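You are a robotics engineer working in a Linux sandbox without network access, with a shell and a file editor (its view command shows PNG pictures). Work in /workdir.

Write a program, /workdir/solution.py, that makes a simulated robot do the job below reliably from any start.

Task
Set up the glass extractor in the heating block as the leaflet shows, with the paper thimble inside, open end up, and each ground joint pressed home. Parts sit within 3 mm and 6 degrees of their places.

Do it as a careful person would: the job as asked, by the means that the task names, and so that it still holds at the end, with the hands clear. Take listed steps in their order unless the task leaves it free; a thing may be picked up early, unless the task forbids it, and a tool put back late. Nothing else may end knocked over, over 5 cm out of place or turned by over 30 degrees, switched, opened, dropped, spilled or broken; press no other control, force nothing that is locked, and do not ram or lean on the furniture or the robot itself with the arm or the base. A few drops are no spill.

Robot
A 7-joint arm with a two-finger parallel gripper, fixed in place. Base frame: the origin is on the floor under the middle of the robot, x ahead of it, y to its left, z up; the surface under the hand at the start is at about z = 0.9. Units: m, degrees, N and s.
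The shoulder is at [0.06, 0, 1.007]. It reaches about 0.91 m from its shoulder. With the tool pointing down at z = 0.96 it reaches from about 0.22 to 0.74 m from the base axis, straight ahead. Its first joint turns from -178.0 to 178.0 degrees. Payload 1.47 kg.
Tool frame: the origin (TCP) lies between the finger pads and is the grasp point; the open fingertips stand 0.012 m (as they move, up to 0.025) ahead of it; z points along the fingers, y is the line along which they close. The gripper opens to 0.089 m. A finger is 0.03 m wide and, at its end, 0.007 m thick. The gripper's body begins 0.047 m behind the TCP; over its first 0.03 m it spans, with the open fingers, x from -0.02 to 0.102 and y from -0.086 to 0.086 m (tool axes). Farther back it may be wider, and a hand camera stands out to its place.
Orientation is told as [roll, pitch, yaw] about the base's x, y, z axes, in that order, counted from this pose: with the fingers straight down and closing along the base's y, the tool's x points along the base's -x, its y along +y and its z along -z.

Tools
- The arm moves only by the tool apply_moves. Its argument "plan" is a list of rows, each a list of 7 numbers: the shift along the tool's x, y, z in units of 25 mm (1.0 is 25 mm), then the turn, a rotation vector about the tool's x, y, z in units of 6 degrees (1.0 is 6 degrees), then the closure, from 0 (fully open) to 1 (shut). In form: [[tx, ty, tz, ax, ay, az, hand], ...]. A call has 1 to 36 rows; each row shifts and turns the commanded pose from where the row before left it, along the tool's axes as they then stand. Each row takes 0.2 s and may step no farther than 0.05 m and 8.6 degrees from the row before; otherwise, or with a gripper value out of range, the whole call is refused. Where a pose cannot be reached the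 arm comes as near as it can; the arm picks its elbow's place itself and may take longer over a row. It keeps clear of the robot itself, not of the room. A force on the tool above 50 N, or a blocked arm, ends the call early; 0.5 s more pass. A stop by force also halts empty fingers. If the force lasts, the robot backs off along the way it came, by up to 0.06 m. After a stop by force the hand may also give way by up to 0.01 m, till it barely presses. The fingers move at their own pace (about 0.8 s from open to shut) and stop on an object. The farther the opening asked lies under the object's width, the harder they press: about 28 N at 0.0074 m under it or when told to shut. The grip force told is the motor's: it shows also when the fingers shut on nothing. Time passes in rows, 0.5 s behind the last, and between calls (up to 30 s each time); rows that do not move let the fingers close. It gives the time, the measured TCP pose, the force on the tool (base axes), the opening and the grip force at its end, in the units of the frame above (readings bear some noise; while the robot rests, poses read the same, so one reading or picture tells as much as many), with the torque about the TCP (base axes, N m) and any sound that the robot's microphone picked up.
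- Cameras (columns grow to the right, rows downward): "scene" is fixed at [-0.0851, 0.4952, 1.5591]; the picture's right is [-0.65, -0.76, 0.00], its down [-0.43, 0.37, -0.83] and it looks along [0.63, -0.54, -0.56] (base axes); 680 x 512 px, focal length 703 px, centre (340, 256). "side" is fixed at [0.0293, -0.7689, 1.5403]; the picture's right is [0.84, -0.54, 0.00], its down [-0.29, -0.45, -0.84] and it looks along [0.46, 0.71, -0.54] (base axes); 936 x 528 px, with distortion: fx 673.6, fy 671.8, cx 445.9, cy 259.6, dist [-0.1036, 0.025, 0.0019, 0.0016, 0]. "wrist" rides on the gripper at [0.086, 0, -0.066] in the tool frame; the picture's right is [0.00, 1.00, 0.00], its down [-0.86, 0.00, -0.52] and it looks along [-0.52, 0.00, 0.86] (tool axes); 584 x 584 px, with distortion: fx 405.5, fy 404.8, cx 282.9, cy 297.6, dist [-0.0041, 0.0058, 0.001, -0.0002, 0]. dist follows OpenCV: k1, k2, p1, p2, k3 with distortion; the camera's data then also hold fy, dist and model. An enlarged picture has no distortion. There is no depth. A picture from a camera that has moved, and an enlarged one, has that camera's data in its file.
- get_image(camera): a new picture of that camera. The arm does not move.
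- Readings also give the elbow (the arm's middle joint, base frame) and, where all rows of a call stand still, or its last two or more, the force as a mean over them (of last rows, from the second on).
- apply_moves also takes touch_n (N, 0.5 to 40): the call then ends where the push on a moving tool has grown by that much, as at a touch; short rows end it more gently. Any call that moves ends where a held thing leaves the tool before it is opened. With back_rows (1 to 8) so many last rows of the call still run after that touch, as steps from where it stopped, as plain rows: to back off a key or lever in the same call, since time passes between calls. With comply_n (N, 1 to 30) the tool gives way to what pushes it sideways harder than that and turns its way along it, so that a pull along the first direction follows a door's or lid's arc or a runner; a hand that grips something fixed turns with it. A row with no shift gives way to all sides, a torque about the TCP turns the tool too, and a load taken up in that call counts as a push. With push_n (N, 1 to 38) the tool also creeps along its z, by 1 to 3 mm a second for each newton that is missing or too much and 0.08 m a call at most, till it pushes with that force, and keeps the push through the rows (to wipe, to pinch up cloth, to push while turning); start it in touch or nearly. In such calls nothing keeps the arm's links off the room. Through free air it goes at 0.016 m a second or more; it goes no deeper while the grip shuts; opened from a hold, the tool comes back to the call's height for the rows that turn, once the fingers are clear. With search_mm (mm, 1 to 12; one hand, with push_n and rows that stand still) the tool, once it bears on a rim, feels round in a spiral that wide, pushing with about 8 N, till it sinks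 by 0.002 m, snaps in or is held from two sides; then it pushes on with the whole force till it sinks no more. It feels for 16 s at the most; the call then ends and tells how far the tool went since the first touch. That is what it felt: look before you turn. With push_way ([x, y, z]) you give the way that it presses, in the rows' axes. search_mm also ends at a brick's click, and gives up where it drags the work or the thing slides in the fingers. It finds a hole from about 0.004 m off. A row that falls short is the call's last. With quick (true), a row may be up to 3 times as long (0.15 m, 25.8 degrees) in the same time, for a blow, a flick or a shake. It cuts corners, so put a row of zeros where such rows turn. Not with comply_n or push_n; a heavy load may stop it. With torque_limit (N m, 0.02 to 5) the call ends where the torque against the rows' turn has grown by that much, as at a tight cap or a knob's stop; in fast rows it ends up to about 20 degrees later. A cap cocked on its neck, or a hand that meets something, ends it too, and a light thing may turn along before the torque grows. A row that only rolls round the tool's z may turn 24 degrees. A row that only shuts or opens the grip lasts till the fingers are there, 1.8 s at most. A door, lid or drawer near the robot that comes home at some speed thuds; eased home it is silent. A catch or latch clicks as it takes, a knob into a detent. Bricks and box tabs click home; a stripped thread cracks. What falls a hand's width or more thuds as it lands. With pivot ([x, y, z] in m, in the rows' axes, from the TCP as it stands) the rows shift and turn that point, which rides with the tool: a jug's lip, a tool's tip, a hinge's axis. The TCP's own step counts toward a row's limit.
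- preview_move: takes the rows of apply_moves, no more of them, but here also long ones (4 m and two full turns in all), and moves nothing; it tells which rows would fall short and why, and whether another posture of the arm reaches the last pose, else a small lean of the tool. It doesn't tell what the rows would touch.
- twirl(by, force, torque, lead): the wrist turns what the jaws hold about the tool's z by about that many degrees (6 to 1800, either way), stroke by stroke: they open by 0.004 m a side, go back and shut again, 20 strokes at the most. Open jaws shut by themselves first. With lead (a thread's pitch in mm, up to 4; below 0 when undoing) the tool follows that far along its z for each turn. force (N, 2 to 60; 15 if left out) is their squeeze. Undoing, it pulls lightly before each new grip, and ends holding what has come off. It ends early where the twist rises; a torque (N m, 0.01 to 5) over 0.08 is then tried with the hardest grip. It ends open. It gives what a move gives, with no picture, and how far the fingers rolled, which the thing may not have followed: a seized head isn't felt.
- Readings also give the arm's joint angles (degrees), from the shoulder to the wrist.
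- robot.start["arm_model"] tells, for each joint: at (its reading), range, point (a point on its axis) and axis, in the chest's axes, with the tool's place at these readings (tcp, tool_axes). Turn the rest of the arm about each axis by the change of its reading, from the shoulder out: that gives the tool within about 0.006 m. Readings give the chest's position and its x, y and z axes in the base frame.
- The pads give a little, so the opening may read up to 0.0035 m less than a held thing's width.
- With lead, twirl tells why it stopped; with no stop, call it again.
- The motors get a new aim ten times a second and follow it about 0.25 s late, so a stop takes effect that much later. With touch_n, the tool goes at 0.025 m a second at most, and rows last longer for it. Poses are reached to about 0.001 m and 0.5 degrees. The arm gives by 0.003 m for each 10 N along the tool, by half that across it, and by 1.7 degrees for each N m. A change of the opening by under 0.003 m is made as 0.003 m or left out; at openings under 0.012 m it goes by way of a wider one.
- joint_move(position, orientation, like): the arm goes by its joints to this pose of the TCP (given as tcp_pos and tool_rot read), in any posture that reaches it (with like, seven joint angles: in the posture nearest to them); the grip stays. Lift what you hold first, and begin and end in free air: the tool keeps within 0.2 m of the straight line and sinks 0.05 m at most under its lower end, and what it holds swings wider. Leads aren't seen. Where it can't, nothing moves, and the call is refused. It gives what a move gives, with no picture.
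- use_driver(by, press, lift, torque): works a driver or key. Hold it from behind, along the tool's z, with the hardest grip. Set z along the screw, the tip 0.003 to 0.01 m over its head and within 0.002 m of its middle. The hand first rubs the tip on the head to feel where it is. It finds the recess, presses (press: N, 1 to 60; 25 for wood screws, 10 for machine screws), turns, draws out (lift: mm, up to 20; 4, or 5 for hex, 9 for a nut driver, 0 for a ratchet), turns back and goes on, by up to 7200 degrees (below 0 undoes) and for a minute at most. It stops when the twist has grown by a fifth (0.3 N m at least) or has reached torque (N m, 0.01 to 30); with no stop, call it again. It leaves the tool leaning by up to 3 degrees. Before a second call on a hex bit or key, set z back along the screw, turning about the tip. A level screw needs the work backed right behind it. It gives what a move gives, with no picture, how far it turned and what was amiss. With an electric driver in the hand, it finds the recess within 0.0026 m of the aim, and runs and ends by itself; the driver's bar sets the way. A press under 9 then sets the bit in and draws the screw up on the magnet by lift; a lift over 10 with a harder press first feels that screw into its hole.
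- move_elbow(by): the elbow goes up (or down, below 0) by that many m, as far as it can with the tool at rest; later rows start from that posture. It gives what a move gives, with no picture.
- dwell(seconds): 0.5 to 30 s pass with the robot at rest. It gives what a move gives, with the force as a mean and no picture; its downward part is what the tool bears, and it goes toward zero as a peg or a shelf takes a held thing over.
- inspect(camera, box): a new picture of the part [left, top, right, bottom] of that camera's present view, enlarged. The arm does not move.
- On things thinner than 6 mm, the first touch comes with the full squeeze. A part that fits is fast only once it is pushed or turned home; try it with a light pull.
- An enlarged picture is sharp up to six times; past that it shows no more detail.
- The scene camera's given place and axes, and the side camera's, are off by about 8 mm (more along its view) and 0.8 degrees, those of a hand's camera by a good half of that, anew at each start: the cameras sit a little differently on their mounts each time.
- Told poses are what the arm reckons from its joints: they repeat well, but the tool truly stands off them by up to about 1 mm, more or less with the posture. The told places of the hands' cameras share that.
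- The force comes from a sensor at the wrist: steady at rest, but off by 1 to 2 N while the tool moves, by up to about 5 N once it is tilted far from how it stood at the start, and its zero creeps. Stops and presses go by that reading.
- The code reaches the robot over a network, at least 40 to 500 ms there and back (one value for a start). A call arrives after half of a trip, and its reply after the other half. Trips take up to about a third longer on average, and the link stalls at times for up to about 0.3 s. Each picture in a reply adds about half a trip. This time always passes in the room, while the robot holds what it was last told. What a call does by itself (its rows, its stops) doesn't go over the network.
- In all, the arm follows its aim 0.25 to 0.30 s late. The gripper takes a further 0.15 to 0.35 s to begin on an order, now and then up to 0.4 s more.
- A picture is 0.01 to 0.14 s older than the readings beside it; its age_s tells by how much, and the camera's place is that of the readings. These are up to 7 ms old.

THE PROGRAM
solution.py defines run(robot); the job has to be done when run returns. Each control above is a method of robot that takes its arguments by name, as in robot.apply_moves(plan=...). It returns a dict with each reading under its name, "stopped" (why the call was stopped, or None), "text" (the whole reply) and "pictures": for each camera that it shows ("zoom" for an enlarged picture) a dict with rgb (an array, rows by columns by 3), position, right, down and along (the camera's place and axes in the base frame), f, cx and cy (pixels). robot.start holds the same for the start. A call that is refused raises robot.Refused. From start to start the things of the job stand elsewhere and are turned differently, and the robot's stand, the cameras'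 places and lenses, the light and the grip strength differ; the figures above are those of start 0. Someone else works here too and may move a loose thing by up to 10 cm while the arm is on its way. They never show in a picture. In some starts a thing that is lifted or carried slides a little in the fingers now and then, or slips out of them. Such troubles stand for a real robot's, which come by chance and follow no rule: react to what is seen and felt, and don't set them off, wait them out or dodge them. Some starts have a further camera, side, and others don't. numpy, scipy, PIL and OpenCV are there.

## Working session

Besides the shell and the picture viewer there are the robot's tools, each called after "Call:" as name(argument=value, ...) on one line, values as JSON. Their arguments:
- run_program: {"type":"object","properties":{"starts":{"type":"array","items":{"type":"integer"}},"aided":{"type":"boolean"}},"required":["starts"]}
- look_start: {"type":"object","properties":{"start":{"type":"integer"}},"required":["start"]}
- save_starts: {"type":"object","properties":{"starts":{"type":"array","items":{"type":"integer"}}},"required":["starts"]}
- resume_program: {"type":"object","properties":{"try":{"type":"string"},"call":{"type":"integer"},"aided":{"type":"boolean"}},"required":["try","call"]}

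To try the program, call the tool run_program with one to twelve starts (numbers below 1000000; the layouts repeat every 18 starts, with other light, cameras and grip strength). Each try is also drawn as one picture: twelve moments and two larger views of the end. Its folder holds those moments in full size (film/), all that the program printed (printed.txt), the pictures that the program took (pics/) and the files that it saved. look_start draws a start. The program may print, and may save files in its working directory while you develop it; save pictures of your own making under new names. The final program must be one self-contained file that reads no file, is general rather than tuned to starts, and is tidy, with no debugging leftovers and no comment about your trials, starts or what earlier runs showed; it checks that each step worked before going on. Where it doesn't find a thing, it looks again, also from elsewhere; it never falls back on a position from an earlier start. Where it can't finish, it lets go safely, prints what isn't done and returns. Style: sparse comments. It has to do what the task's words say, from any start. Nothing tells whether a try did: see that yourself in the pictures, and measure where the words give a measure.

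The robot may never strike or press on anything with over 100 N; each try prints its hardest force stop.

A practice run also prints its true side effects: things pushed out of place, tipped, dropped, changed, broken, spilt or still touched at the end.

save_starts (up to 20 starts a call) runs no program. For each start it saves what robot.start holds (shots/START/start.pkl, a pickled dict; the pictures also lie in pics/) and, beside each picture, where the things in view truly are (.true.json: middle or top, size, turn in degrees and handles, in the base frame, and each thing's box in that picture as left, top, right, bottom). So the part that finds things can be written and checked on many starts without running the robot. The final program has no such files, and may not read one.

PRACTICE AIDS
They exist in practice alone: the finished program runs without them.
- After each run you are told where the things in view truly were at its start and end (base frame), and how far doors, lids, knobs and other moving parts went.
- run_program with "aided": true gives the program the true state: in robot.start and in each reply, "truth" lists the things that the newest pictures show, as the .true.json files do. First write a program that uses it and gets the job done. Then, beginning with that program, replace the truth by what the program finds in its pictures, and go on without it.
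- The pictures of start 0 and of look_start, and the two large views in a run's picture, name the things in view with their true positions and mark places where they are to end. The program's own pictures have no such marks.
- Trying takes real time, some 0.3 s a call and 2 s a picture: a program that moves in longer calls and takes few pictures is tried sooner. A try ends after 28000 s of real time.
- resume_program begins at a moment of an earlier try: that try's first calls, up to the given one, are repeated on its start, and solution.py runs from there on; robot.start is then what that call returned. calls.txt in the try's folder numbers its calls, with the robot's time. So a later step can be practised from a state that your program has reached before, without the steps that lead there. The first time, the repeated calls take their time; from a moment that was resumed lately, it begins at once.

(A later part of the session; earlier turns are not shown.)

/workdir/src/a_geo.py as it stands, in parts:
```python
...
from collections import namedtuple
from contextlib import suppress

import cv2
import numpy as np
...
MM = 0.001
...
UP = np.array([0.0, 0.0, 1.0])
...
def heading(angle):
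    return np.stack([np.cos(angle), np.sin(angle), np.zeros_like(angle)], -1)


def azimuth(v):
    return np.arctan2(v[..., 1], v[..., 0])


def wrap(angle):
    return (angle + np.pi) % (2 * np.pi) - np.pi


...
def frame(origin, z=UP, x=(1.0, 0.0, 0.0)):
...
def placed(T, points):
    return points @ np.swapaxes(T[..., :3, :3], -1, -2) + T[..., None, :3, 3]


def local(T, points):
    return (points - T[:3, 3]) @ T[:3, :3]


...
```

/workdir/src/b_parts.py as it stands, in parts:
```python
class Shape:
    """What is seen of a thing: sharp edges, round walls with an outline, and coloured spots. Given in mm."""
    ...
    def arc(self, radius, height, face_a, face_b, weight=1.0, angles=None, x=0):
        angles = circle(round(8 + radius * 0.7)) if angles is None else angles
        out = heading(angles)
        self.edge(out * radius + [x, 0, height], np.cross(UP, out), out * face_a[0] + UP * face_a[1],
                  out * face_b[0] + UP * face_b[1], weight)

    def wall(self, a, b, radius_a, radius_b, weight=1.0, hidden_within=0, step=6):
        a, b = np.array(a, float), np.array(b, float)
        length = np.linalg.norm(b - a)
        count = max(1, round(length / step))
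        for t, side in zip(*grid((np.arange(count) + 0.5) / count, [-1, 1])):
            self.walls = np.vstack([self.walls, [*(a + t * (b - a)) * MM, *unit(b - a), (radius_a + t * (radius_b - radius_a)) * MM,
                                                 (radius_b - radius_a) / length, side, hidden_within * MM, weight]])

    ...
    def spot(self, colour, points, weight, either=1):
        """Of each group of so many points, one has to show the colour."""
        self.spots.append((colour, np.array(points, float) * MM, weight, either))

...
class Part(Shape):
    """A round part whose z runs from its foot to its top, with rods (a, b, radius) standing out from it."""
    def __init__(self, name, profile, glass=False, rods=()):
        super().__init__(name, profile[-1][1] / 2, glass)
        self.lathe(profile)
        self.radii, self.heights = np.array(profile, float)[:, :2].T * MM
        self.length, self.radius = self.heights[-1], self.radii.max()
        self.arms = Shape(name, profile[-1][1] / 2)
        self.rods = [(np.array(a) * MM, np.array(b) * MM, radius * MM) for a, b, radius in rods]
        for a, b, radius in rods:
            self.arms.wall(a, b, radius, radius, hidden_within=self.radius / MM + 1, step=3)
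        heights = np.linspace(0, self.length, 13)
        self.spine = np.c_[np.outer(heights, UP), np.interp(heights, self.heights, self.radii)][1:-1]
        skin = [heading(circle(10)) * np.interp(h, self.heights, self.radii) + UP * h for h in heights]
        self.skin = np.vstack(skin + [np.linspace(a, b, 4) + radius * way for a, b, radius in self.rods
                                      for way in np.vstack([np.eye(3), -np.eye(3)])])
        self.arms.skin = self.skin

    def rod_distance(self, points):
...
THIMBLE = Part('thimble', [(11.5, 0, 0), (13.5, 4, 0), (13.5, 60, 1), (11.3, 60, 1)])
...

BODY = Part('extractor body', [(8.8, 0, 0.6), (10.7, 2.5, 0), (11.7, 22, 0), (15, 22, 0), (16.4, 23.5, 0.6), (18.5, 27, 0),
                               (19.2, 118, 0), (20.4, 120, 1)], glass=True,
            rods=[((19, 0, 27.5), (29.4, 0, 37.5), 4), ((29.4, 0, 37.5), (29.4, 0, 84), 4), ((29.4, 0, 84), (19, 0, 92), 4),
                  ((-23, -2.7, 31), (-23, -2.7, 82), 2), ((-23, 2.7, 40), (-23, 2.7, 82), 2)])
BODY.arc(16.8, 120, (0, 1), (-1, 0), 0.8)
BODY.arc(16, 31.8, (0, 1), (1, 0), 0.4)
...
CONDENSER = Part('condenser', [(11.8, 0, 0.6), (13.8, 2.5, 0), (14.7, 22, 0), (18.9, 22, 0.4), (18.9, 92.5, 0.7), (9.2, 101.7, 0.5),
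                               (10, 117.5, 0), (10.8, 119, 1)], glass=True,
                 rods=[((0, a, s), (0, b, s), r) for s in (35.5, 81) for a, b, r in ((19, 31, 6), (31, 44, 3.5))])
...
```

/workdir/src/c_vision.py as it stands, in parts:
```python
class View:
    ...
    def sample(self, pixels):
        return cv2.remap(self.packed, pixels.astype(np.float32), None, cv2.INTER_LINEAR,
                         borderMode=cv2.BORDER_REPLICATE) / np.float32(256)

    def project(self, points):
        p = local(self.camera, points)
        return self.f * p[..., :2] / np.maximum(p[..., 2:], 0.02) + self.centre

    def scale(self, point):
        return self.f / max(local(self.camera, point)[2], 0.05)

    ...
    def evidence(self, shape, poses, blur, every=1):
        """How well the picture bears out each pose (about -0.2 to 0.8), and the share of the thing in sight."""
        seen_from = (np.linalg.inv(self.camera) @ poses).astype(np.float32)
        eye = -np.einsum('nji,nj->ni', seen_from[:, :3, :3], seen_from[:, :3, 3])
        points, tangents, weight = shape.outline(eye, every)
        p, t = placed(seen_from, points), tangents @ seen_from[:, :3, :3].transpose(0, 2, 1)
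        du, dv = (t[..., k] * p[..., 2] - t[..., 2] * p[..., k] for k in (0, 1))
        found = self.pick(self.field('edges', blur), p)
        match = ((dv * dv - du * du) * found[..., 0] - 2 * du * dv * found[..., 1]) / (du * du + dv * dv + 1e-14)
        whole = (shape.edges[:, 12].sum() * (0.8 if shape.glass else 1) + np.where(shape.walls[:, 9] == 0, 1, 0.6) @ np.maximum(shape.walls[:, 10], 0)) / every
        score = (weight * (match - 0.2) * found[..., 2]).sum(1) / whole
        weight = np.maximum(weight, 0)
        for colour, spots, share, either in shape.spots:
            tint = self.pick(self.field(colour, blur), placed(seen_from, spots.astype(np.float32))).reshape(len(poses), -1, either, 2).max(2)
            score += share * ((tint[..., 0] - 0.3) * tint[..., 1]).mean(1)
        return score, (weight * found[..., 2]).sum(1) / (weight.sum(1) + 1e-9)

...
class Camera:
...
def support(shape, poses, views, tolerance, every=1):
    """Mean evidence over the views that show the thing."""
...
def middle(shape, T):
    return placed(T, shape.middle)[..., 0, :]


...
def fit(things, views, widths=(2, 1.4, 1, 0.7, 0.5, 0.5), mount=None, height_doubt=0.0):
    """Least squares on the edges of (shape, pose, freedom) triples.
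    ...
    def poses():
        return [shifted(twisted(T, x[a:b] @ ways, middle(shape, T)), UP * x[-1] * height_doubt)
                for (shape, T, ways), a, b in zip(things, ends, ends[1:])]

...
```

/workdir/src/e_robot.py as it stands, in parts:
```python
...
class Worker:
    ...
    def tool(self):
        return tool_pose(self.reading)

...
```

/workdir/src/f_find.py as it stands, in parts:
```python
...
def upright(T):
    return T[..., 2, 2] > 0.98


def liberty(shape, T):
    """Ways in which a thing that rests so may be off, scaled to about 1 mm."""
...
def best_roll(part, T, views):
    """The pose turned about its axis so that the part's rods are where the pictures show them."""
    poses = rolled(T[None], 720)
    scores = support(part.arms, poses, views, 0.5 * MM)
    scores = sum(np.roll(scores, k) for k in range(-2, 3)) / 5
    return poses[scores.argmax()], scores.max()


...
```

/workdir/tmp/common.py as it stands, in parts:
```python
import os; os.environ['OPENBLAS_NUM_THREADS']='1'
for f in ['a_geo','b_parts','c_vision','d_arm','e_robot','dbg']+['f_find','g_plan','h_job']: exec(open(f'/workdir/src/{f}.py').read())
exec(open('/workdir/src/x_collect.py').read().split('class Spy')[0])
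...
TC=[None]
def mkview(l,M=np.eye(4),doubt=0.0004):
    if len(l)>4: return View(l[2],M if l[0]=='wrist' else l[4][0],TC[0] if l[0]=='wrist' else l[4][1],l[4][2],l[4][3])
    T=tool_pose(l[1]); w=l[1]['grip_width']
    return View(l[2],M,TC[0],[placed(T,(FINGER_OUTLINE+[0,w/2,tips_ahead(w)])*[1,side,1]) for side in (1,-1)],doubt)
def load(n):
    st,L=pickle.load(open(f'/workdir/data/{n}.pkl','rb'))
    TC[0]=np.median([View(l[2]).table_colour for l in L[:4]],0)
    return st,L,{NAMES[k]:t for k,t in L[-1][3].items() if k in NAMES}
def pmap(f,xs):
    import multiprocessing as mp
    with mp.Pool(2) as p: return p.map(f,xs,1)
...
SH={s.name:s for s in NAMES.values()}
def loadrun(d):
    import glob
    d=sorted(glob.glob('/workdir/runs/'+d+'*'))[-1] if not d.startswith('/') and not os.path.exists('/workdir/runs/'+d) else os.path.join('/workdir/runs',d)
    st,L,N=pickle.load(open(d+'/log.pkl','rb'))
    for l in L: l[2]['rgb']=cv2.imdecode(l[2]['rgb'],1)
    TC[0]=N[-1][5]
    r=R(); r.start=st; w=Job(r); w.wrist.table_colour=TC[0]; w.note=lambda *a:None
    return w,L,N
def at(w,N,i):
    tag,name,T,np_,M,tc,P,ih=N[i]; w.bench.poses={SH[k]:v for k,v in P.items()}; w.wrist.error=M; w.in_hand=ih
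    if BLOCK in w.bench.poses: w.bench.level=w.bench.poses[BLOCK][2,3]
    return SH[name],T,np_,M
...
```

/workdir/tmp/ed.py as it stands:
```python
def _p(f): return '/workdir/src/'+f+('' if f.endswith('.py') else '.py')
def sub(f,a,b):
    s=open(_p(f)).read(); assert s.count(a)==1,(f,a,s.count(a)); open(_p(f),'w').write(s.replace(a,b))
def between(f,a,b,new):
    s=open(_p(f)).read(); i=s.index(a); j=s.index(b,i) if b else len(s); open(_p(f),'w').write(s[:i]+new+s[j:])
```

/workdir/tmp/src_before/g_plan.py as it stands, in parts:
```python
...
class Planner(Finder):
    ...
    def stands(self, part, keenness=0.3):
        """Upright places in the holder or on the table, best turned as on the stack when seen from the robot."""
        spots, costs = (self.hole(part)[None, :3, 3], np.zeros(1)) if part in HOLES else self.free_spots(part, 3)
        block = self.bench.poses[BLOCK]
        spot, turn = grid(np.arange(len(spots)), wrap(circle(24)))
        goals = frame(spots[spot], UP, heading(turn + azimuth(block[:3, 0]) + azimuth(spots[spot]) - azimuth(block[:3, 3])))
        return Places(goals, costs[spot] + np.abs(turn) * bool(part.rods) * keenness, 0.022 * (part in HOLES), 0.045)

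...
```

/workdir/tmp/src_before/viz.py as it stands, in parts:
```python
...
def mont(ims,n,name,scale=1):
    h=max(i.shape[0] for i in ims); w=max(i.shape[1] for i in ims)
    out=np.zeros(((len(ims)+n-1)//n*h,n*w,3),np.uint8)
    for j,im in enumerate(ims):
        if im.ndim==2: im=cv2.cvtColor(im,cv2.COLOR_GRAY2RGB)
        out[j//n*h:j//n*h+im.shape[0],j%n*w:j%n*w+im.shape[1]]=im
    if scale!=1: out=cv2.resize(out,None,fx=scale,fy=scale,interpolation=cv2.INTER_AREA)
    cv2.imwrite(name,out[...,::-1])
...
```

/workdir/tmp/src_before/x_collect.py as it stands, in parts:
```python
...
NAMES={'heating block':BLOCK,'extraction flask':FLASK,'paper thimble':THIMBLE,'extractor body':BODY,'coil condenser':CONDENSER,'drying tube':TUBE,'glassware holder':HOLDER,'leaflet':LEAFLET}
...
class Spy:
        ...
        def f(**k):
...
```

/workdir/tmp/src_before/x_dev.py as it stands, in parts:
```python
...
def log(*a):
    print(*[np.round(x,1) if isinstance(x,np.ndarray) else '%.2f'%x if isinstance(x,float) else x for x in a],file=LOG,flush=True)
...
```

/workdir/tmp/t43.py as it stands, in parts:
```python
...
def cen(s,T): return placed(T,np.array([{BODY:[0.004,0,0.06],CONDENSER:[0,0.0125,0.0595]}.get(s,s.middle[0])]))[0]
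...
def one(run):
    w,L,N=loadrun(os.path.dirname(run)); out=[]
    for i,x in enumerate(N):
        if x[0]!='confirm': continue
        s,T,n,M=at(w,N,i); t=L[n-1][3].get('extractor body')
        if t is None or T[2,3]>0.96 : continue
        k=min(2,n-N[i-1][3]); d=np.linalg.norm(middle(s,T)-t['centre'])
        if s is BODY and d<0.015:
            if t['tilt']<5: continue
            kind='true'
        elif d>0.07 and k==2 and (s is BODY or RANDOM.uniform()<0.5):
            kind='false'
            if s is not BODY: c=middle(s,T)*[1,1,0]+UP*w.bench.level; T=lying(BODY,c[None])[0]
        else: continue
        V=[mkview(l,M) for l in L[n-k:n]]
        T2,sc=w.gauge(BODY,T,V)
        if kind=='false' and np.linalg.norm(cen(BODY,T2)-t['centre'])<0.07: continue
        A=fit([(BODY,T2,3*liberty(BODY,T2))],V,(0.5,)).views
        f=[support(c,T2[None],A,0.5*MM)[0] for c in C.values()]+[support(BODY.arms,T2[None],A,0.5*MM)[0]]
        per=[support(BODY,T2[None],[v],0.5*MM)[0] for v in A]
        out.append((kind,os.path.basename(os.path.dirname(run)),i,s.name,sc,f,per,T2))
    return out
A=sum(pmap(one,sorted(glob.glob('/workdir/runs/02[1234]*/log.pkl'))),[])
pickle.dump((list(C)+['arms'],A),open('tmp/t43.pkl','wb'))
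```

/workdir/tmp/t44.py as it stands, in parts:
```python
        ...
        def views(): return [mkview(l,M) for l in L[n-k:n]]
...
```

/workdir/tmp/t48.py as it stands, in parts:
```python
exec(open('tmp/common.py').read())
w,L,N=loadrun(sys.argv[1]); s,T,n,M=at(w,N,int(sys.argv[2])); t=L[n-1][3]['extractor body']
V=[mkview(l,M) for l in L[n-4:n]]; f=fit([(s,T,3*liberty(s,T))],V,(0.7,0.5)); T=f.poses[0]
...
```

View /workdir/tmp/a.png

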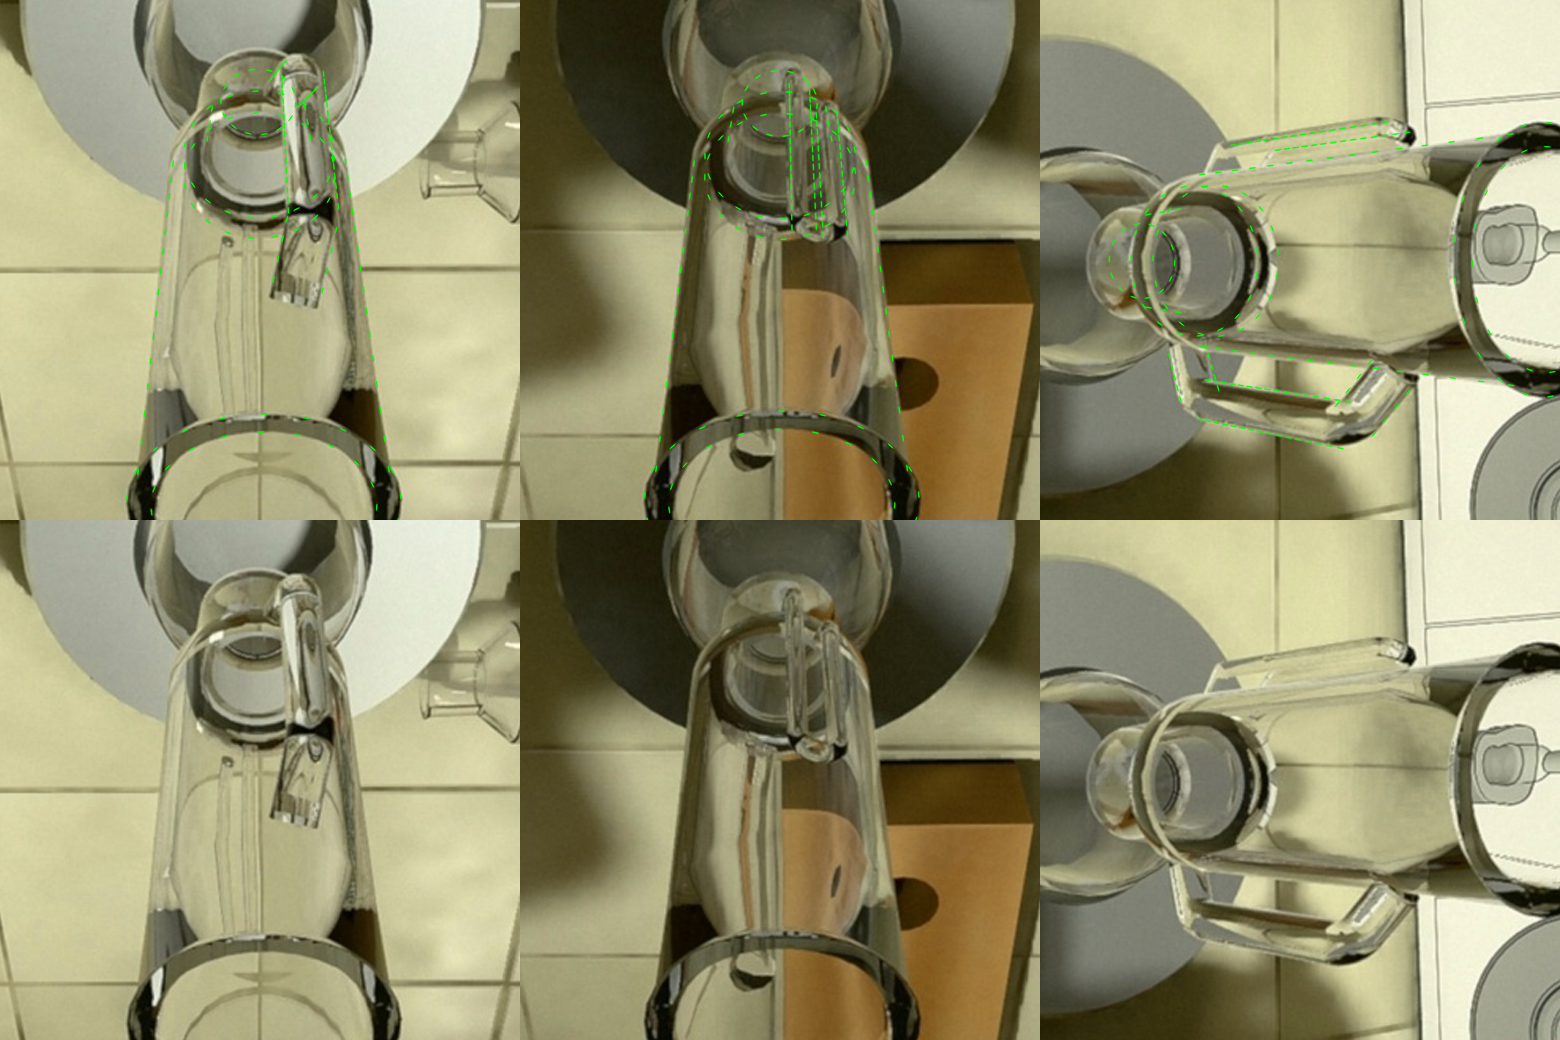

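```bash
cd /workdir && cat > tmp/t49.py <<'E'
# cache upright body / condenser confirms with their truth
exec(open('tmp/common.py').read())
import glob
out=[]
for run in sorted(glob.glob('/workdir/runs/02*/log.pkl')):
    try: w,L,N=loadrun(os.path.dirname(run))
    except Exception: continue
    for i,x in enumerate(N):
        if x[0]!='confirm' or x[1] not in('extractor body','condenser'): continue
        s,T,n,M=at(w,N,i); tr=L[n-1][3]; t=tr[[k for k,v in NAMES.items() if v is s][0]]
        if not upright(T) or n-N[i-1][3]<4 or np.linalg.norm(middle(s,T)-t['centre'])>0.02 or t['tilt']>3: continue
        ls=[(l[0],l[1],dict(l[2],rgb=cv2.imencode('.jpg',l[2]['rgb'],[1,97])[1]),None,l[4]) for l in L[n-4:n] if len(l)>4]
        if len(ls)==4: out.append((os.path.basename(os.path.dirname(run)),i,s.name,T,M,TC[0],ls,t['yaw'],tr['paper thimble']['centre'][2]>1))
pickle.dump(out,open('tmp/t49.pkl','wb')); print(len(out),sum(o[2]=='condenser' for o in out))
E
python3 tmp/t49.py; cat > tmp/c49.py <<'E'
exec(open('tmp/common.py').read())
D=pickle.load(open('tmp/t49.pkl','rb'))
def get(d):
    TC[0]=d[5]; return SH[d[2]],d[3],[mkview((l[0],l[1],dict(l[2],rgb=cv2.imdecode(l[2]['rgb'],1)),None,l[4]),d[4]) for l in d[6]]
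E
cat > tmp/t50.py <<'E'
exec(open('tmp/c49.py').read())
ims=[]
B=[d for d in D if d[2]=='extractor body']
for d in B[-4:]+B[::9][:8]:
    s,T,V=get(d); f=fit([(s,T,3*liberty(s,T))],V,(0.7,0.5)); TT=frame(f.poses[0][:3,3],UP,heading(np.radians(d[7]))); v=f.views[3]
    x,y=np.meshgrid(np.linspace(-40,40,480),np.linspace(-28,28,336)); im=v.sample(v.project(placed(TT,np.stack([x,y,0*x+86],-1).reshape(-1,3)*MM)).reshape(336,480,2)).clip(0,255).astype(np.uint8).copy()
    for yy in(-4,4): im[int((yy+28)*6),::6]=(0,255,0)
    e=local(TT,v.camera[:3,3])*1000; cv2.putText(im,'%d %d %d'%tuple(e),(5,20),0,0.6,(255,0,0),2); ims.append(im)
mont(ims,3,'tmp/a.png',1)
E
python3 tmp/t50.py
```

```text
153 81
```

View /workdir/tmp/a.png

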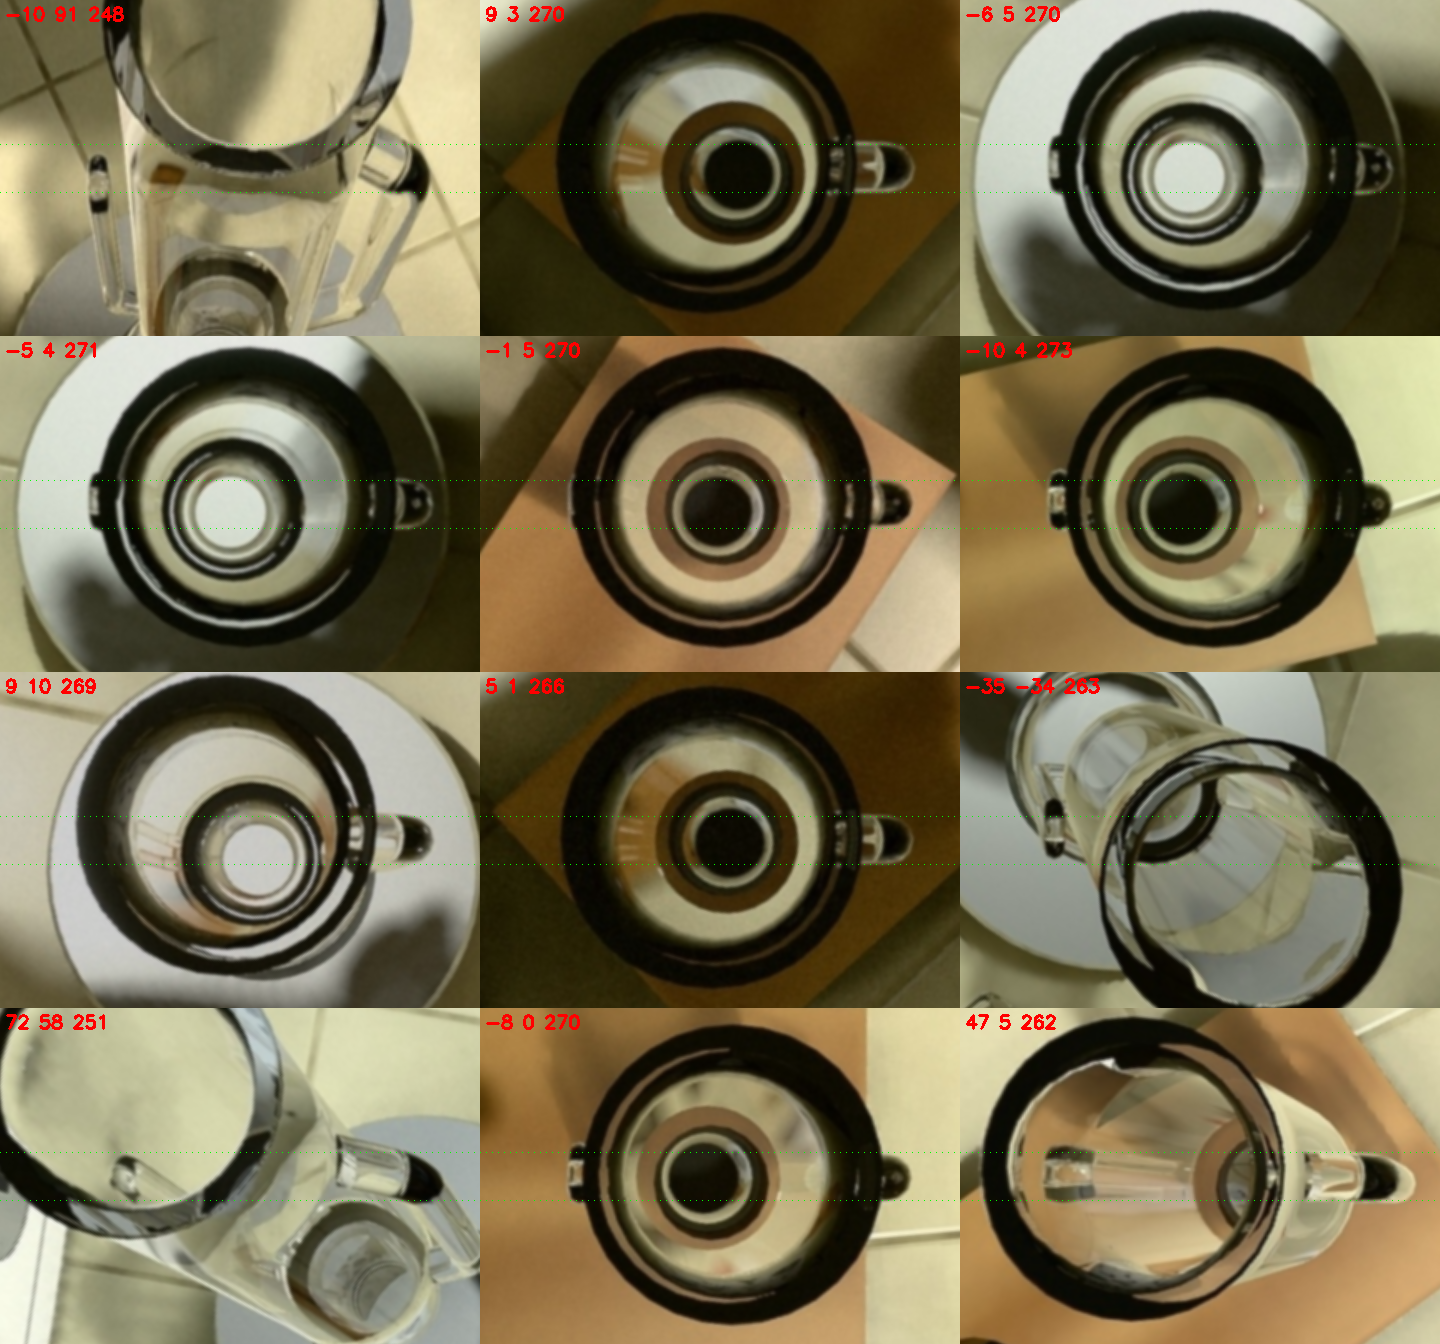

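```bash
cd /workdir && python3 - <<'E'
exec(open('/workdir/tmp/ed.py').read())
between('b_parts',"        off_axis = np.abs(","        shape = (len(eye)","""        wall_weight = weight * (np.abs(cos) < 0.95) * np.minimum(2.5 * reach / np.hypot(reach, along), 1) ** 2
        if hidden.any():
            ray = eye - points
            last = (np.clip(eye[..., 2], 0, 2 * self.middle[0, 2]) - points[..., 2]) / (ray[..., 2] + 1e-9)
            nearest = np.clip(-(points * ray)[..., :2].sum(-1) / ((ray[..., :2] ** 2).sum(-1) + 1e-9), 0, last)
            wall_weight *= np.linalg.norm((points + nearest[..., None] * ray)[..., :2], axis=-1) >= hidden
""") if False else None
E
grep -n "off_axis" src/*.py | cut -c1-60; python3 - <<'E'
exec(open('/workdir/tmp/ed.py').read())
between('b_parts',"        off_axis = np.abs(","        shape = (len(eye)","""        wall_weight = weight * (np.abs(cos) < 0.95) * np.minimum(2.5 * reach / np.hypot(reach, along), 1) ** 2
        if hidden.any():
            ray = eye - points
            last = (np.clip(eye[..., 2], 0, 2 * self.middle[0, 2]) - points[..., 2]) / (ray[..., 2] + 1e-9)
            nearest = np.clip(-(points * ray)[..., :2].sum(-1) / ((ray[..., :2] ** 2).sum(-1) + 1e-9), 0, last)
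            wall_weight *= np.linalg.norm((points + nearest[..., None] * ray)[..., :2], axis=-1) >= hidden
""")
E
cat > tmp/t51.py <<'E'
exec(open('tmp/c49.py').read())
def mk(rods,guard=0,gap=1.3,balls=(),bw=1):
    s=Shape('a',60); s.skin=BODY.skin
    for a,b,r in rods:
        s.wall(a,b,r,r,hidden_within=21.4,step=3)
        if guard: s.wall(a,b,r+gap,r+gap,-guard,hidden_within=21.4,step=3)
    for c,r in balls:
        for ax in [(1,0,0),(1,.6,0),(1,-.6,0),(1,0,.6),(.5,1,0),(.5,-1,0)]:
            s.wall(np.array(c)-0.01*np.array(ax),np.array(c)+0.01*np.array(ax),r,r,bw,hidden_within=21.4)
    return s
VA=[((19,0,27.5),(29.4,0,37.5),4),((29.4,0,37.5),(29.4,0,84),4),((29.4,0,84),(19,0,92),4)]
def SI(y,r=2,x=-23): return [((x,-y,31),(x,-y,82),r),((x,y,40),(x,y,82),r)]
K=[((29.4,0,84),4)]
VAR={'base':mk(VA+SI(2.7)),'vap':mk(VA),'si':mk(SI(2.7)),'si3':mk(SI(3)),'si3g':mk(SI(3),0.5),'vapg':mk(VA,0.6),'vapg2':mk(VA,0.8,1.8),'g':mk(VA+SI(3),0.5),'top':mk(VA[2:]),'ball':mk([],balls=K),'topball':mk(VA[2:],balls=K),'all':mk(VA+SI(3),0.5,balls=K,bw=3)}
ANG=np.arange(-15,15.1,0.5)
def one(d):
    s,T,V=get(d); f=fit([(s,T,3*liberty(s,T))],V,(0.7,0.5)); TT=frame(f.poses[0][:3,3],UP,heading(np.radians(d[7])))
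    P=TT@frame(0.0,UP,heading(np.radians(ANG)))
    return {k:np.array([v.evidence(a,P,0.5*MM*v.scale(middle(s,TT)))[0] for v in f.views]) for k,a in VAR.items()},np.array([local(TT,v.camera[:3,3]) for v in f.views])
B=[d for d in D if d[2]=='extractor body']
R_=pmap(one,B); pickle.dump(([(d[0],d[1],d[3][2,3]>0.95,d[8]) for d in B],R_),open('tmp/t51.pkl','wb'))
for k in VAR:
    e=np.array([ANG[np.convolve(r[0][k].sum(0),np.ones(5),'same').argmax()] for r in R_]); print(k.ljust(8),'mean %.2f'%e.mean(),np.percentile(np.abs(e),[50,90,97,100]),(np.abs(e)>2.4).sum())
E
time python3 tmp/t51.py
```

```text
src/b_parts.py:70:        off_axis = np.abs(points[..., 0] *
src/b_parts.py:72:        wall_weight = weight * ((np.abs(co
base     mean -0.46 [0.5  1.5  3.94 5.  ] 4
vap      mean -0.24 [0.5 1.  1.5 2. ] 0
si       mean 2.67 [ 4.   9.  10.5 13. ] 54
si3      mean 2.86 [ 5.5   9.95 12.87 14.  ] 53
si3g     mean 2.25 [ 3.75 13.   14.   14.  ] 45
vapg     mean -0.15 [0.5  1.   1.44 1.5 ] 0
vapg2    mean -0.13 [0.5 1.  1.  1.5] 0
g        mean -0.02 [0.5 1.  1.5 1.5] 0
top      mean -0.08 [0.5 1.  1.5 1.5] 0
ball     mean -0.65 [15. 15. 15. 15.] 49
topball  mean -0.28 [ 0.5  7.  15.  15. ] 9
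all      mean -0.10 [0.5 1.  1.5 1.5] 0
real	0m19.412s
user	0m33.302s
sys	0m3.941s
```

```bash
cd /workdir && cat > tmp/t52.py <<'E'
exec(open('tmp/c49.py').read())
def mk(s0,rods):
    s=Shape('a',s0.middle[0,2]*1000); s.skin=s0.skin; s.spots=s0.arms.spots
    for a,b,r,w,guard,gap in rods:
        s.wall(a,b,r,r,w,hidden_within=s0.radius*1000+1,step=3)
        if guard: s.wall(a,b,r+gap,r+gap,-guard*w,hidden_within=s0.radius*1000+1,step=3)
    return s
VA=[((19,0,27.5),(29.4,0,37.5),4),((29.4,0,37.5),(29.4,0,84),4),((29.4,0,84),(19,0,92),4)]
SI=[((-23,-3,31),(-23,-3,82),2),((-23,3,40),(-23,3,82),2)]
CO=[((0, a, s), (0, b, s), r) for s in (35.5, 81) for a, b, r in ((19, 31, 6), (31, 44, 3.5))]
W=lambda R,*x:[r+x for r in R]
VAR={'extractor body':{'old':mk(BODY,W(VA+SI,1,0,0)),'v':mk(BODY,W(VA,1,0,0)),'vg':mk(BODY,W(VA,1,0.6,1.8)),'g':mk(BODY,W(VA+SI,1,.5,1.5)),'g.3':mk(BODY,W(VA,1,.5,1.8)+W(SI,.3,0,0)),'g.3top':mk(BODY,W(VA[:2],1,.5,1.8)+W(VA[2:],3,.5,1.8)+W(SI,.3,0,0)),'top.3':mk(BODY,W(VA[:2],1,0,1.8)+W(VA[2:],3,0,1.8)+W(SI,.3,0,0))},
 'condenser':{'old':mk(CONDENSER,W(CO,1,0,0)),'g':mk(CONDENSER,W(CO,1,.5,1.8))}}
ANG=np.arange(-180,180,0.5)
def one(d):
    s,T,V=get(d); f=fit([(s,T,3*liberty(s,T))],V,(0.7,0.5)); TT=frame(f.poses[0][:3,3],UP,heading(np.radians(d[7])))
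    P=TT@frame(0.0,UP,heading(np.radians(ANG)))
    return {k:np.convolve(support(a,P,f.views,0.5*MM),np.ones(5)/5,'same') for k,a in VAR[d[2]].items()}
R_=pmap(one,D)
for name in VAR:
  for k in VAR[name]:
    S=np.array([r[k] for r,d in zip(R_,D) if d[2]==name]); e=ANG[S.argmax(1)]; pk=S[:,np.abs(ANG)<=1.5].max(1)
    print(name[:4],k.ljust(8),'mean %.2f'%e.mean(),np.percentile(np.abs(e),[50,90,100]),'peak',np.percentile(pk,[0,50]),'m4',np.percentile(pk-S[:,np.abs(ANG)>=4].max(1),[0,10,50]),'m20',np.percentile(pk-S[:,np.abs(ANG)>=20].max(1),[0,10,50]))
E
time python3 tmp/t52.py
```

```text
extr old      mean 4.57 [  0.5    1.45 168.5 ] peak [0.23 0.34] m4 [-0.05  0.03  0.07] m20 [-0.05  0.1   0.2 ]
extr v        mean -0.19 [0.5 1.  2. ] peak [0.31 0.49] m4 [0.01 0.11 0.2 ] m20 [0.23 0.29 0.4 ]
extr vg       mean -0.12 [0.5 0.5 1. ] peak [0.32 0.56] m4 [0.11 0.19 0.28] m20 [0.17 0.29 0.41]
extr g        mean 2.38 [  0.5   1.  174.5] peak [0.21 0.29] m4 [-0.01  0.06  0.1 ] m20 [-0.01  0.08  0.14]
extr g.3      mean -0.16 [0.5 1.  1.5] peak [0.28 0.4 ] m4 [0.07 0.11 0.17] m20 [0.16 0.21 0.28]
extr g.3top   mean -0.14 [0.5  0.95 1.5 ] peak [0.28 0.4 ] m4 [0.11 0.14 0.2 ] m20 [0.21 0.24 0.3 ]
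extr top.3    mean -0.16 [0.5 0.5 1.5] peak [0.26 0.36] m4 [0.04 0.08 0.14] m20 [0.2  0.24 0.29]
cond old      mean -0.02 [0.5 0.5 1. ] peak [0.4  0.71] m4 [0.21 0.33 0.41] m20 [0.7  0.85 0.99]
cond g        mean -0.01 [0.5 0.5 1. ] peak [0.43 0.7 ] m4 [0.21 0.31 0.42] m20 [0.63 0.75 0.86]
real	1m3.622s
user	1m53.122s
sys	0m12.271s
```

```bash
cd /workdir && python3 - <<'E'
exec(open('/workdir/tmp/ed.py').read())
sub('b_parts',"""        for a, b, radius in rods:
            self.arms.wall(a, b, radius, radius, hidden_within=self.radius / MM + 1, step=3)
""","""        # Glass shows many edges within its outline, so the lack of an edge just outside of it counts too.
        for (a, b, radius), (beyond, weight) in product(rods, [(0, 1.0), (1.8, -0.6)]):
            if radius > 3:
                self.arms.wall(a, b, radius + beyond, radius + beyond, weight, self.radius / MM + 1, step=3)
""")
sub('a_geo',"from contextlib import suppress\n","from contextlib import suppress\nfrom itertools import product\n")
s=open('/workdir/tmp/t43.py').read()
s=s.replace("02[1234]*","02[2345]*").replace("per,T2))","per,T2,np.degrees(wrap(azimuth(T2[:3,0])-np.radians(t['yaw']))),1000*np.linalg.norm((cen(BODY,T2)-t['centre']))))")
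open('/workdir/tmp/t43.py','w').write(s)
E
time timeout 570 python3 tmp/t43.py; python3 - <<'E'
import pickle,numpy as np
np.set_printoptions(precision=2,suppress=True,linewidth=170)
names,A=pickle.load(open('/workdir/tmp/t43.pkl','rb'))
for kind in('true','false'):
    B=[a for a in A if a[0]==kind]; F=np.array([[a[4],a[5][-1],abs(a[8]),a[9]] for a in B]); print(kind,len(B))
    for p in (0,10,50,90,100): print(p,np.percentile(F,p,axis=0))
for a in sorted([a for a in A if a[0]=='false'],key=lambda a:-a[4])[:5]+sorted([a for a in A if a[0]=='true'],key=lambda a:a[4])[:4]: print(a[:4],round(a[4],2),np.array(a[5]),np.array(a[6]))
E
```

```text
multiprocessing.pool.RemoteTraceback: 
"""
Traceback (most recent call last):
  File "/workdir/tmp/t43.py", line 25, in one
    T2,sc=w.gauge(BODY,T,V)
          ~~~~~~~^^^^^^^^^^
  File "<string>", line 135, in gauge
  File "<string>", line 109, in guesses
  File "<string>", line 87, in hole
KeyError: <__main__.Holder object at 0x7f567195b770>
"""

The above exception was the direct cause of the following exception:

Traceback (most recent call last):
  File "/workdir/tmp/t43.py", line 32, in <module>
    A=sum(pmap(one,sorted(glob.glob('/workdir/runs/02[2345]*/log.pkl'))),[])
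          ~~~~^^^^^^^^^^^^^^^^^^^^^^^^^^^^^^^^^^^^^^^^^^^^^^^^^^^^^^^^^^
  File "<string>", line 17, in pmap
KeyError: <__main__.Holder object at 0x7f5671009a90>

real	2m13.289s
user	4m14.989s
sys	0m6.133s
Traceback (most recent call last):
  File "<stdin>", line 5, in <module>
IndexError: tuple index out of range
```

```bash
cd /workdir && python3 - <<'E'
s=open('/workdir/tmp/common.py').read()
s=s.replace("w.wrist.error=M; w.in_hand=ih","w.wrist.error=M; w.in_hand=ih\n    if name in('holder','heating block') and tag=='confirm': w.bench.poses[SH[name]]=T")
open('/workdir/tmp/common.py','w').write(s)
E
cat > tmp/r43.py <<'E'
import pickle,numpy as np
np.set_printoptions(precision=2,suppress=True,linewidth=170)
names,A=pickle.load(open('/workdir/tmp/t43.pkl','rb'))
for kind in('true','false'):
    B=[a for a in A if a[0]==kind]; F=np.array([[a[4],a[5][-1],abs(a[8]),a[9]] for a in B]); print(kind,len(B))
    for p in (0,10,50,90,100): print(p,np.percentile(F,p,axis=0))
for a in sorted([a for a in A if a[0]=='false'],key=lambda a:-a[4])[:5]+sorted([a for a in A if a[0]=='true'],key=lambda a:a[4])[:4]: print(a[:4],round(a[4],2),np.array(a[5]),np.array(a[6]))
E
time timeout 570 python3 tmp/t43.py && python3 tmp/r43.py
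```

```text
true 55
0 [0.19 0.27 0.05 0.33]
10 [0.23 0.34 0.09 0.68]
50 [0.34 0.53 0.34 1.15]
90 [0.47 0.73 1.33 2.34]
100 [  0.58   0.85 179.84   7.18]
false 145
0 [-0.18  0.03  0.07 72.01]
10 [ -0.07   0.07  17.21 135.1 ]
50 [  0.07   0.14  91.35 267.21]
90 [  0.16   0.27 165.35 626.03]
100 [  0.3    0.48 179.47 956.45]
('false', '025_start24', 10, 'condenser') 0.3 [-0.08  0.23 -0.19 -0.04  0.05  0.24  0.37 -0.2  -0.21  0.44] [0.39 0.34]
('false', '024_start16', 11, 'condenser') 0.28 [-0.12  0.22 -0.29 -0.12 -0.07  0.33  0.38 -0.13 -0.07  0.48] [0.39 0.21]
('false', '025_start19', 40, 'condenser') 0.26 [ 0.07  0.14 -0.1   0.04  0.06  0.09  0.4  -0.19 -0.22  0.41] [0.29 0.47]
('false', '024_start16', 48, 'condenser') 0.25 [-0.14 -0.18 -0.26  0.04 -0.01  0.24  0.22 -0.18  0.    0.37] [0.36 0.16]
('false', '022_start8', 11, 'condenser') 0.24 [ 0.25 -0.09 -0.06 -0.07  0.12  0.24  0.46 -0.21 -0.3   0.4 ] [0.48 0.37]
('true', '022_start2', 22, 'extractor body') 0.19 [ 0.27  0.19  0.02  0.47  0.22  0.2   0.45 -0.12 -0.2   0.27] [0.45 0.49]
('true', '022_start3', 10, 'extractor body') 0.22 [ 0.15  0.12  0.08  0.43  0.33  0.47  0.51 -0.22 -0.24  0.3 ] [0.47 0.43]
('true', '022_start10', 10, 'extractor body') 0.22 [-0.3   0.04  0.06  0.24 -0.01  0.39  0.5  -0.07 -0.18  0.32] [0.26 0.32]
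('true', '022_start9', 10, 'extractor body') 0.22 [ 0.18  0.17  0.13  0.53  0.4   0.37  0.51 -0.23 -0.15  0.33] [0.43 0.57]
real	2m28.546s
user	4m46.210s
sys	0m7.144s
```

```bash
cd /workdir && python3 - <<'E'
exec(open('/workdir/tmp/ed.py').read())
between('b_parts',"        self.arms = Shape(name","        heights = np.linspace(0, self.length, 13)","""        self.rods = [(np.array(a) * MM, np.array(b) * MM, radius * MM) for a, b, radius in rods]
""")
sub('b_parts',"""        self.arms.skin = self.skin
""","""        # What tells the part's turn about its axis while it lies, and while it stands.
        self.arms = self.pointer = self.branches(rods, [(0, 1.0)])

    def branches(self, rods, layers):
        \"\"\"The outlines of rods alone; each layer lies so far outside them and has a weight.\"\"\"
        shape = Shape(self.name, self.length / 2 / MM)
        shape.skin = self.skin
        for (a, b, radius), (beyond, weight) in product(rods, layers):
            shape.wall(a, b, radius + beyond, radius + beyond, weight, self.radius / MM + 1, step=3)
        return shape
""")
between('b_parts',"BODY = Part('extractor body'","BODY.arc(16.8","""SIDE_ARM = [((19, 0, 27.5), (29.4, 0, 37.5), 4), ((29.4, 0, 37.5), (29.4, 0, 84), 4), ((29.4, 0, 84), (19, 0, 92), 4)]
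SIPHON = [((-23, -2.7, 31), (-23, -2.7, 82), 2), ((-23, 2.7, 40), (-23, 2.7, 82), 2)]
BODY = Part('extractor body', [(8.8, 0, 0.6), (10.7, 2.5, 0), (11.7, 22, 0), (15, 22, 0), (16.4, 23.5, 0.6), (18.5, 27, 0),
                               (19.2, 118, 0), (20.4, 120, 1)], glass=True, rods=SIDE_ARM + SIPHON)
# Glass shows many edges within its outline, so the lack of one just outside it counts too.
BODY.pointer = BODY.branches(SIDE_ARM, [(0, 1.0), (1.8, -0.6)])
""")
sub('f_find',"support(part.arms, poses, views, 0.5 * MM)","support(part.pointer if upright(T) else part.arms, poses, views, 0.5 * MM)")
E
time timeout 570 python3 tmp/t43.py && python3 tmp/r43.py
```

```text
true 55
0 [0.22 0.32 0.01 0.36]
10 [0.31 0.44 0.08 0.72]
50 [0.35 0.52 0.35 1.15]
90 [0.4  0.59 1.13 2.17]
100 [  0.42   0.61 178.56   7.55]
false 146
0 [-0.18 -0.23  1.78 72.45]
10 [ -0.08  -0.1   16.57 133.45]
50 [  0.02   0.02  81.79 268.67]
90 [  0.12   0.15 157.45 623.27]
100 [  0.25   0.37 176.36 941.28]
('false', '025_start24', 10, 'condenser') 0.25 [-0.06  0.21 -0.18 -0.02  0.01  0.24  0.37 -0.2  -0.21  0.37] [0.39 0.34]
('false', '025_start19', 40, 'condenser') 0.23 [ 0.03  0.2  -0.12  0.04  0.06  0.09  0.4  -0.19 -0.22  0.35] [0.29 0.47]
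('false', '023_start14', 11, 'condenser') 0.23 [ 0.12  0.25 -0.08 -0.13 -0.03  0.21  0.34 -0.04 -0.08  0.32] [0.32 0.35]
('false', '022_start8', 50, 'condenser') 0.2 [ 0.14  0.15 -0.09 -0.06  0.06  0.17  0.47 -0.1  -0.26  0.3 ] [0.46 0.37]
('false', '025_start22', 10, 'condenser') 0.17 [ 0.29 -0.16 -0.19 -0.03  0.06  0.05  0.42 -0.24 -0.18  0.24] [0.39 0.39]
('true', '022_start10', 10, 'extractor body') 0.22 [-0.31  0.02  0.12  0.28  0.03  0.39  0.5  -0.07 -0.18  0.32] [0.28 0.32]
('true', '022_start3', 10, 'extractor body') 0.28 [ 0.15  0.1   0.08  0.43  0.35  0.47  0.51 -0.22 -0.24  0.42] [0.48 0.43]
('true', '022_start9', 24, 'extractor body') 0.3 [-0.11  0.12  0.16  0.25  0.24  0.2   0.49 -0.21 -0.17  0.43] [0.33 0.48]
('true', '022_start10', 31, 'extractor body') 0.3 [-0.13 -0.07  0.23  0.44  0.34  0.4   0.56 -0.14 -0.2   0.42] [0.4 0.6]
real	2m35.335s
user	4m55.451s
sys	0m7.919s
```

```bash
cd /workdir && python3 - <<'E'
exec(open('/workdir/tmp/ed.py').read())
sub('c_vision',"score += share * ((tint[..., 0] - 0.3) * tint[..., 1]).mean(1)","score += share * ((tint[..., 0] - 0.3 * (share > 0)) * tint[..., 1]).mean(1)")
sub('b_parts',"BODY.arc(16.8,","BODY.arms.spot('teal', [(0, 0, s) for s in np.linspace(20, 100, 9)], -0.4)\nBODY.arc(16.8,")
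E
cat > tmp/t53.py <<'E'
# where the thimble lands relative to the body's mouth, in the axes of the tool that let it go
exec(open('tmp/common.py').read())
import glob
RIM=Shape('rim',120); RIM.arc(20.4,120,(0,1),(1,0)); RIM.skin=BODY.skin
def one(run):
    try: w,L,N=loadrun(os.path.dirname(run))
    except Exception: return []
    out=[]
    for i,x in enumerate(N):
        if x[0]=='confirm' and x[1]=='thimble' and x[2][2,3]>1 and N[i-1][0]=='lower':
            s,T,n,M=at(w,N,i); v=mkview(L[n-1],M); B=w.bench.poses[BODY]
            f=fit([(THIMBLE,T,3*liberty(THIMBLE,T)),(RIM,B,3*liberty(BODY,B))],[v],(1,0.7,0.5,0.4))
            rel=N[i-1][2]; tool=rel@np.linalg.inv(N[i-1][7]); y=tool[:3,1]; xx=np.cross(y,UP); xx*=np.sign(xx@tool[:3,2]+1e-3*xx@tool[:3,0]); A=np.array([xx,y])
            mv=[m for m in N[:i] if m[0]=='move'][-1]
            out.append('%-12s off %s |%.1f|  rim-belief %s  rel-belief %s  tilt at release %s grip %d z %.3f'%(os.path.basename(os.path.dirname(run)),A@(f.poses[0]-f.poses[1])[:3,3]*1000,np.linalg.norm((f.poses[0]-f.poses[1])[:2,3])*1000,A@(f.poses[1]-B)[:3,3]*1000,A@(rel-B)[:3,3]*1000,np.degrees(A@rel[:3,2]).round(1),np.degrees(np.arccos(-tool[2,2])).round(),rel[2,3]))
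    return out
print('\n'.join(sum(pmap(one,sorted(glob.glob('/workdir/runs/02[1-9]*/log.pkl'))),[])))
E
python3 tmp/t53.py
```

```text
021_start0   off [-0.53 -0.3 ] |0.6|  rim-belief [0.2  0.79]  rel-belief [0.94 0.86]  tilt at release [-0.1 -0. ] grip 1 z 1.056
021_start1   off [0.4  0.22] |0.4|  rim-belief [0.05 0.96]  rel-belief [0.17 0.52]  tilt at release [0.1 0. ] grip 0 z 1.056
021_start3   off [0.03 0.6 ] |0.5|  rim-belief [ 0.03 -0.35]  rel-belief [-0.05  0.18]  tilt at release [-0.2 -0. ] grip 1 z 1.054
021_start4   off [0.25 1.5 ] |1.6|  rim-belief [-0.32 -0.3 ]  rel-belief [-0.49 -0.28]  tilt at release [-0.1  0. ] grip 0 z 1.055
021_start5   off [ 0.13 -0.7 ] |0.7|  rim-belief [-0.12 -0.24]  rel-belief [-0.29 -0.13]  tilt at release [-0.4  0. ] grip 1 z 1.057
022_start10  off [-2.    0.53] |2.1|  rim-belief [-0.02 -0.16]  rel-belief [0.57 0.03]  tilt at release [ 0.1 -0. ] grip 0 z 1.056
022_start2   off [-0.38  0.28] |0.5|  rim-belief [ 0.34 -0.15]  rel-belief [-0.69  0.05]  tilt at release [-0. -0.] grip 0 z 1.056
022_start3   off [0.58 0.58] |0.9|  rim-belief [ 0.26 -0.18]  rel-belief [0.42 0.11]  tilt at release [-0.1  0. ] grip 0 z 1.055
022_start7   off [-2.61 -0.42] |2.6|  rim-belief [-0.29 -0.41]  rel-belief [-0.19 -0.  ]  tilt at release [-0. -0.] grip 0 z 1.055
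022_start8   off [ 0.97 -0.18] |1.0|  rim-belief [0.27 0.01]  rel-belief [-0.12  0.56]  tilt at release [0.1 0. ] grip 0 z 1.056
022_start9   off [0.26 0.59] |0.7|  rim-belief [-0.43 -0.01]  rel-belief [-0.04  0.45]  tilt at release [ 0.1 -0. ] grip 63 z 1.055
023_start13  off [1.75 0.7 ] |1.9|  rim-belief [ 0.22 -0.01]  rel-belief [ 0.24 -0.94]  tilt at release [ 0.1 -0. ] grip 0 z 1.056
023_start14  off [-0.06  0.25] |0.2|  rim-belief [ 0.06 -0.07]  rel-belief [-0.41 -0.18]  tilt at release [-0.  0.] grip 1 z 1.056
023_start17  off [-0.63  0.92] |1.1|  rim-belief [ 0.2  -0.37]  rel-belief [-0.41  0.29]  tilt at release [ 0.4 -0. ] grip 60 z 1.056
024_start11  off [-0.12 -2.05] |1.8|  rim-belief [0.2  0.13]  rel-belief [ 0.19 -1.52]  tilt at release [-0.1 -0.1] grip 0 z 1.056
024_start12  off [-0.14 -2.32] |2.1|  rim-belief [0.36 0.02]  rel-belief [ 0.03 -1.8 ]  tilt at release [ 0.1 -0.1] grip 0 z 1.057
024_start15  off [ 0.34 -0.15] |0.3|  rim-belief [-0.17  0.08]  rel-belief [ 0.22 -1.11]  tilt at release [-0.1 -0. ] grip 0 z 1.054
024_start16  off [ 0.41 -2.02] |2.2|  rim-belief [-0.21 -0.16]  rel-belief [0.31 0.17]  tilt at release [-0.2  0. ] grip 60 z 1.057
024_start18  off [ 0.27 -0.14] |0.3|  rim-belief [0.13 0.22]  rel-belief [-0.24  0.34]  tilt at release [-0.1  0. ] grip 1 z 1.055
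024_start6   off [-0.1   0.84] |0.8|  rim-belief [ 0.18 -0.19]  rel-belief [-0.22  0.66]  tilt at release [-0.  -0.1] grip 0 z 1.057
025_start19  off [-0.11 -0.44] |0.5|  rim-belief [0.4  0.21]  rel-belief [-0.04  0.4 ]  tilt at release [-0.  0.] grip 0 z 1.056
025_start20  off [0.75 0.87] |1.2|  rim-belief [0.34 0.31]  rel-belief [0.31 0.31]  tilt at release [-0.3  0. ] grip 0 z 1.056
025_start21  off [-0.22  2.16] |2.1|  rim-belief [-0.2 -0. ]  rel-belief [ 0.  -0.1]  tilt at release [0. 0.] grip 0 z 1.056
025_start22  off [0.15 1.06] |1.1|  rim-belief [-0.1   0.24]  rel-belief [-0.29 -0.24]  tilt at release [-0.1  0. ] grip 0 z 1.057
025_start23  off [ 0.14 -0.23] |0.2|  rim-belief [-0.4  -0.08]  rel-belief [ 0.13 -0.64]  tilt at release [ 0.1 -0. ] grip 0 z 1.056
025_start24  off [-0.06 -0.48] |0.4|  rim-belief [0.02 0.01]  rel-belief [ 0.04 -0.44]  tilt at release [-0.1  0.1] grip 0 z 1.056
025_start25  off [0.77 1.86] |2.0|  rim-belief [-0.08  0.4 ]  rel-belief [ 0.51 -0.07]  tilt at release [-0.2  0. ] grip 1 z 1.054
025_start27  off [-0.9  -1.22] |1.5|  rim-belief [-0.63 -0.49]  rel-belief [ 0.55 -1.16]  tilt at release [ 0.1 -0. ] grip 61 z 1.057
```

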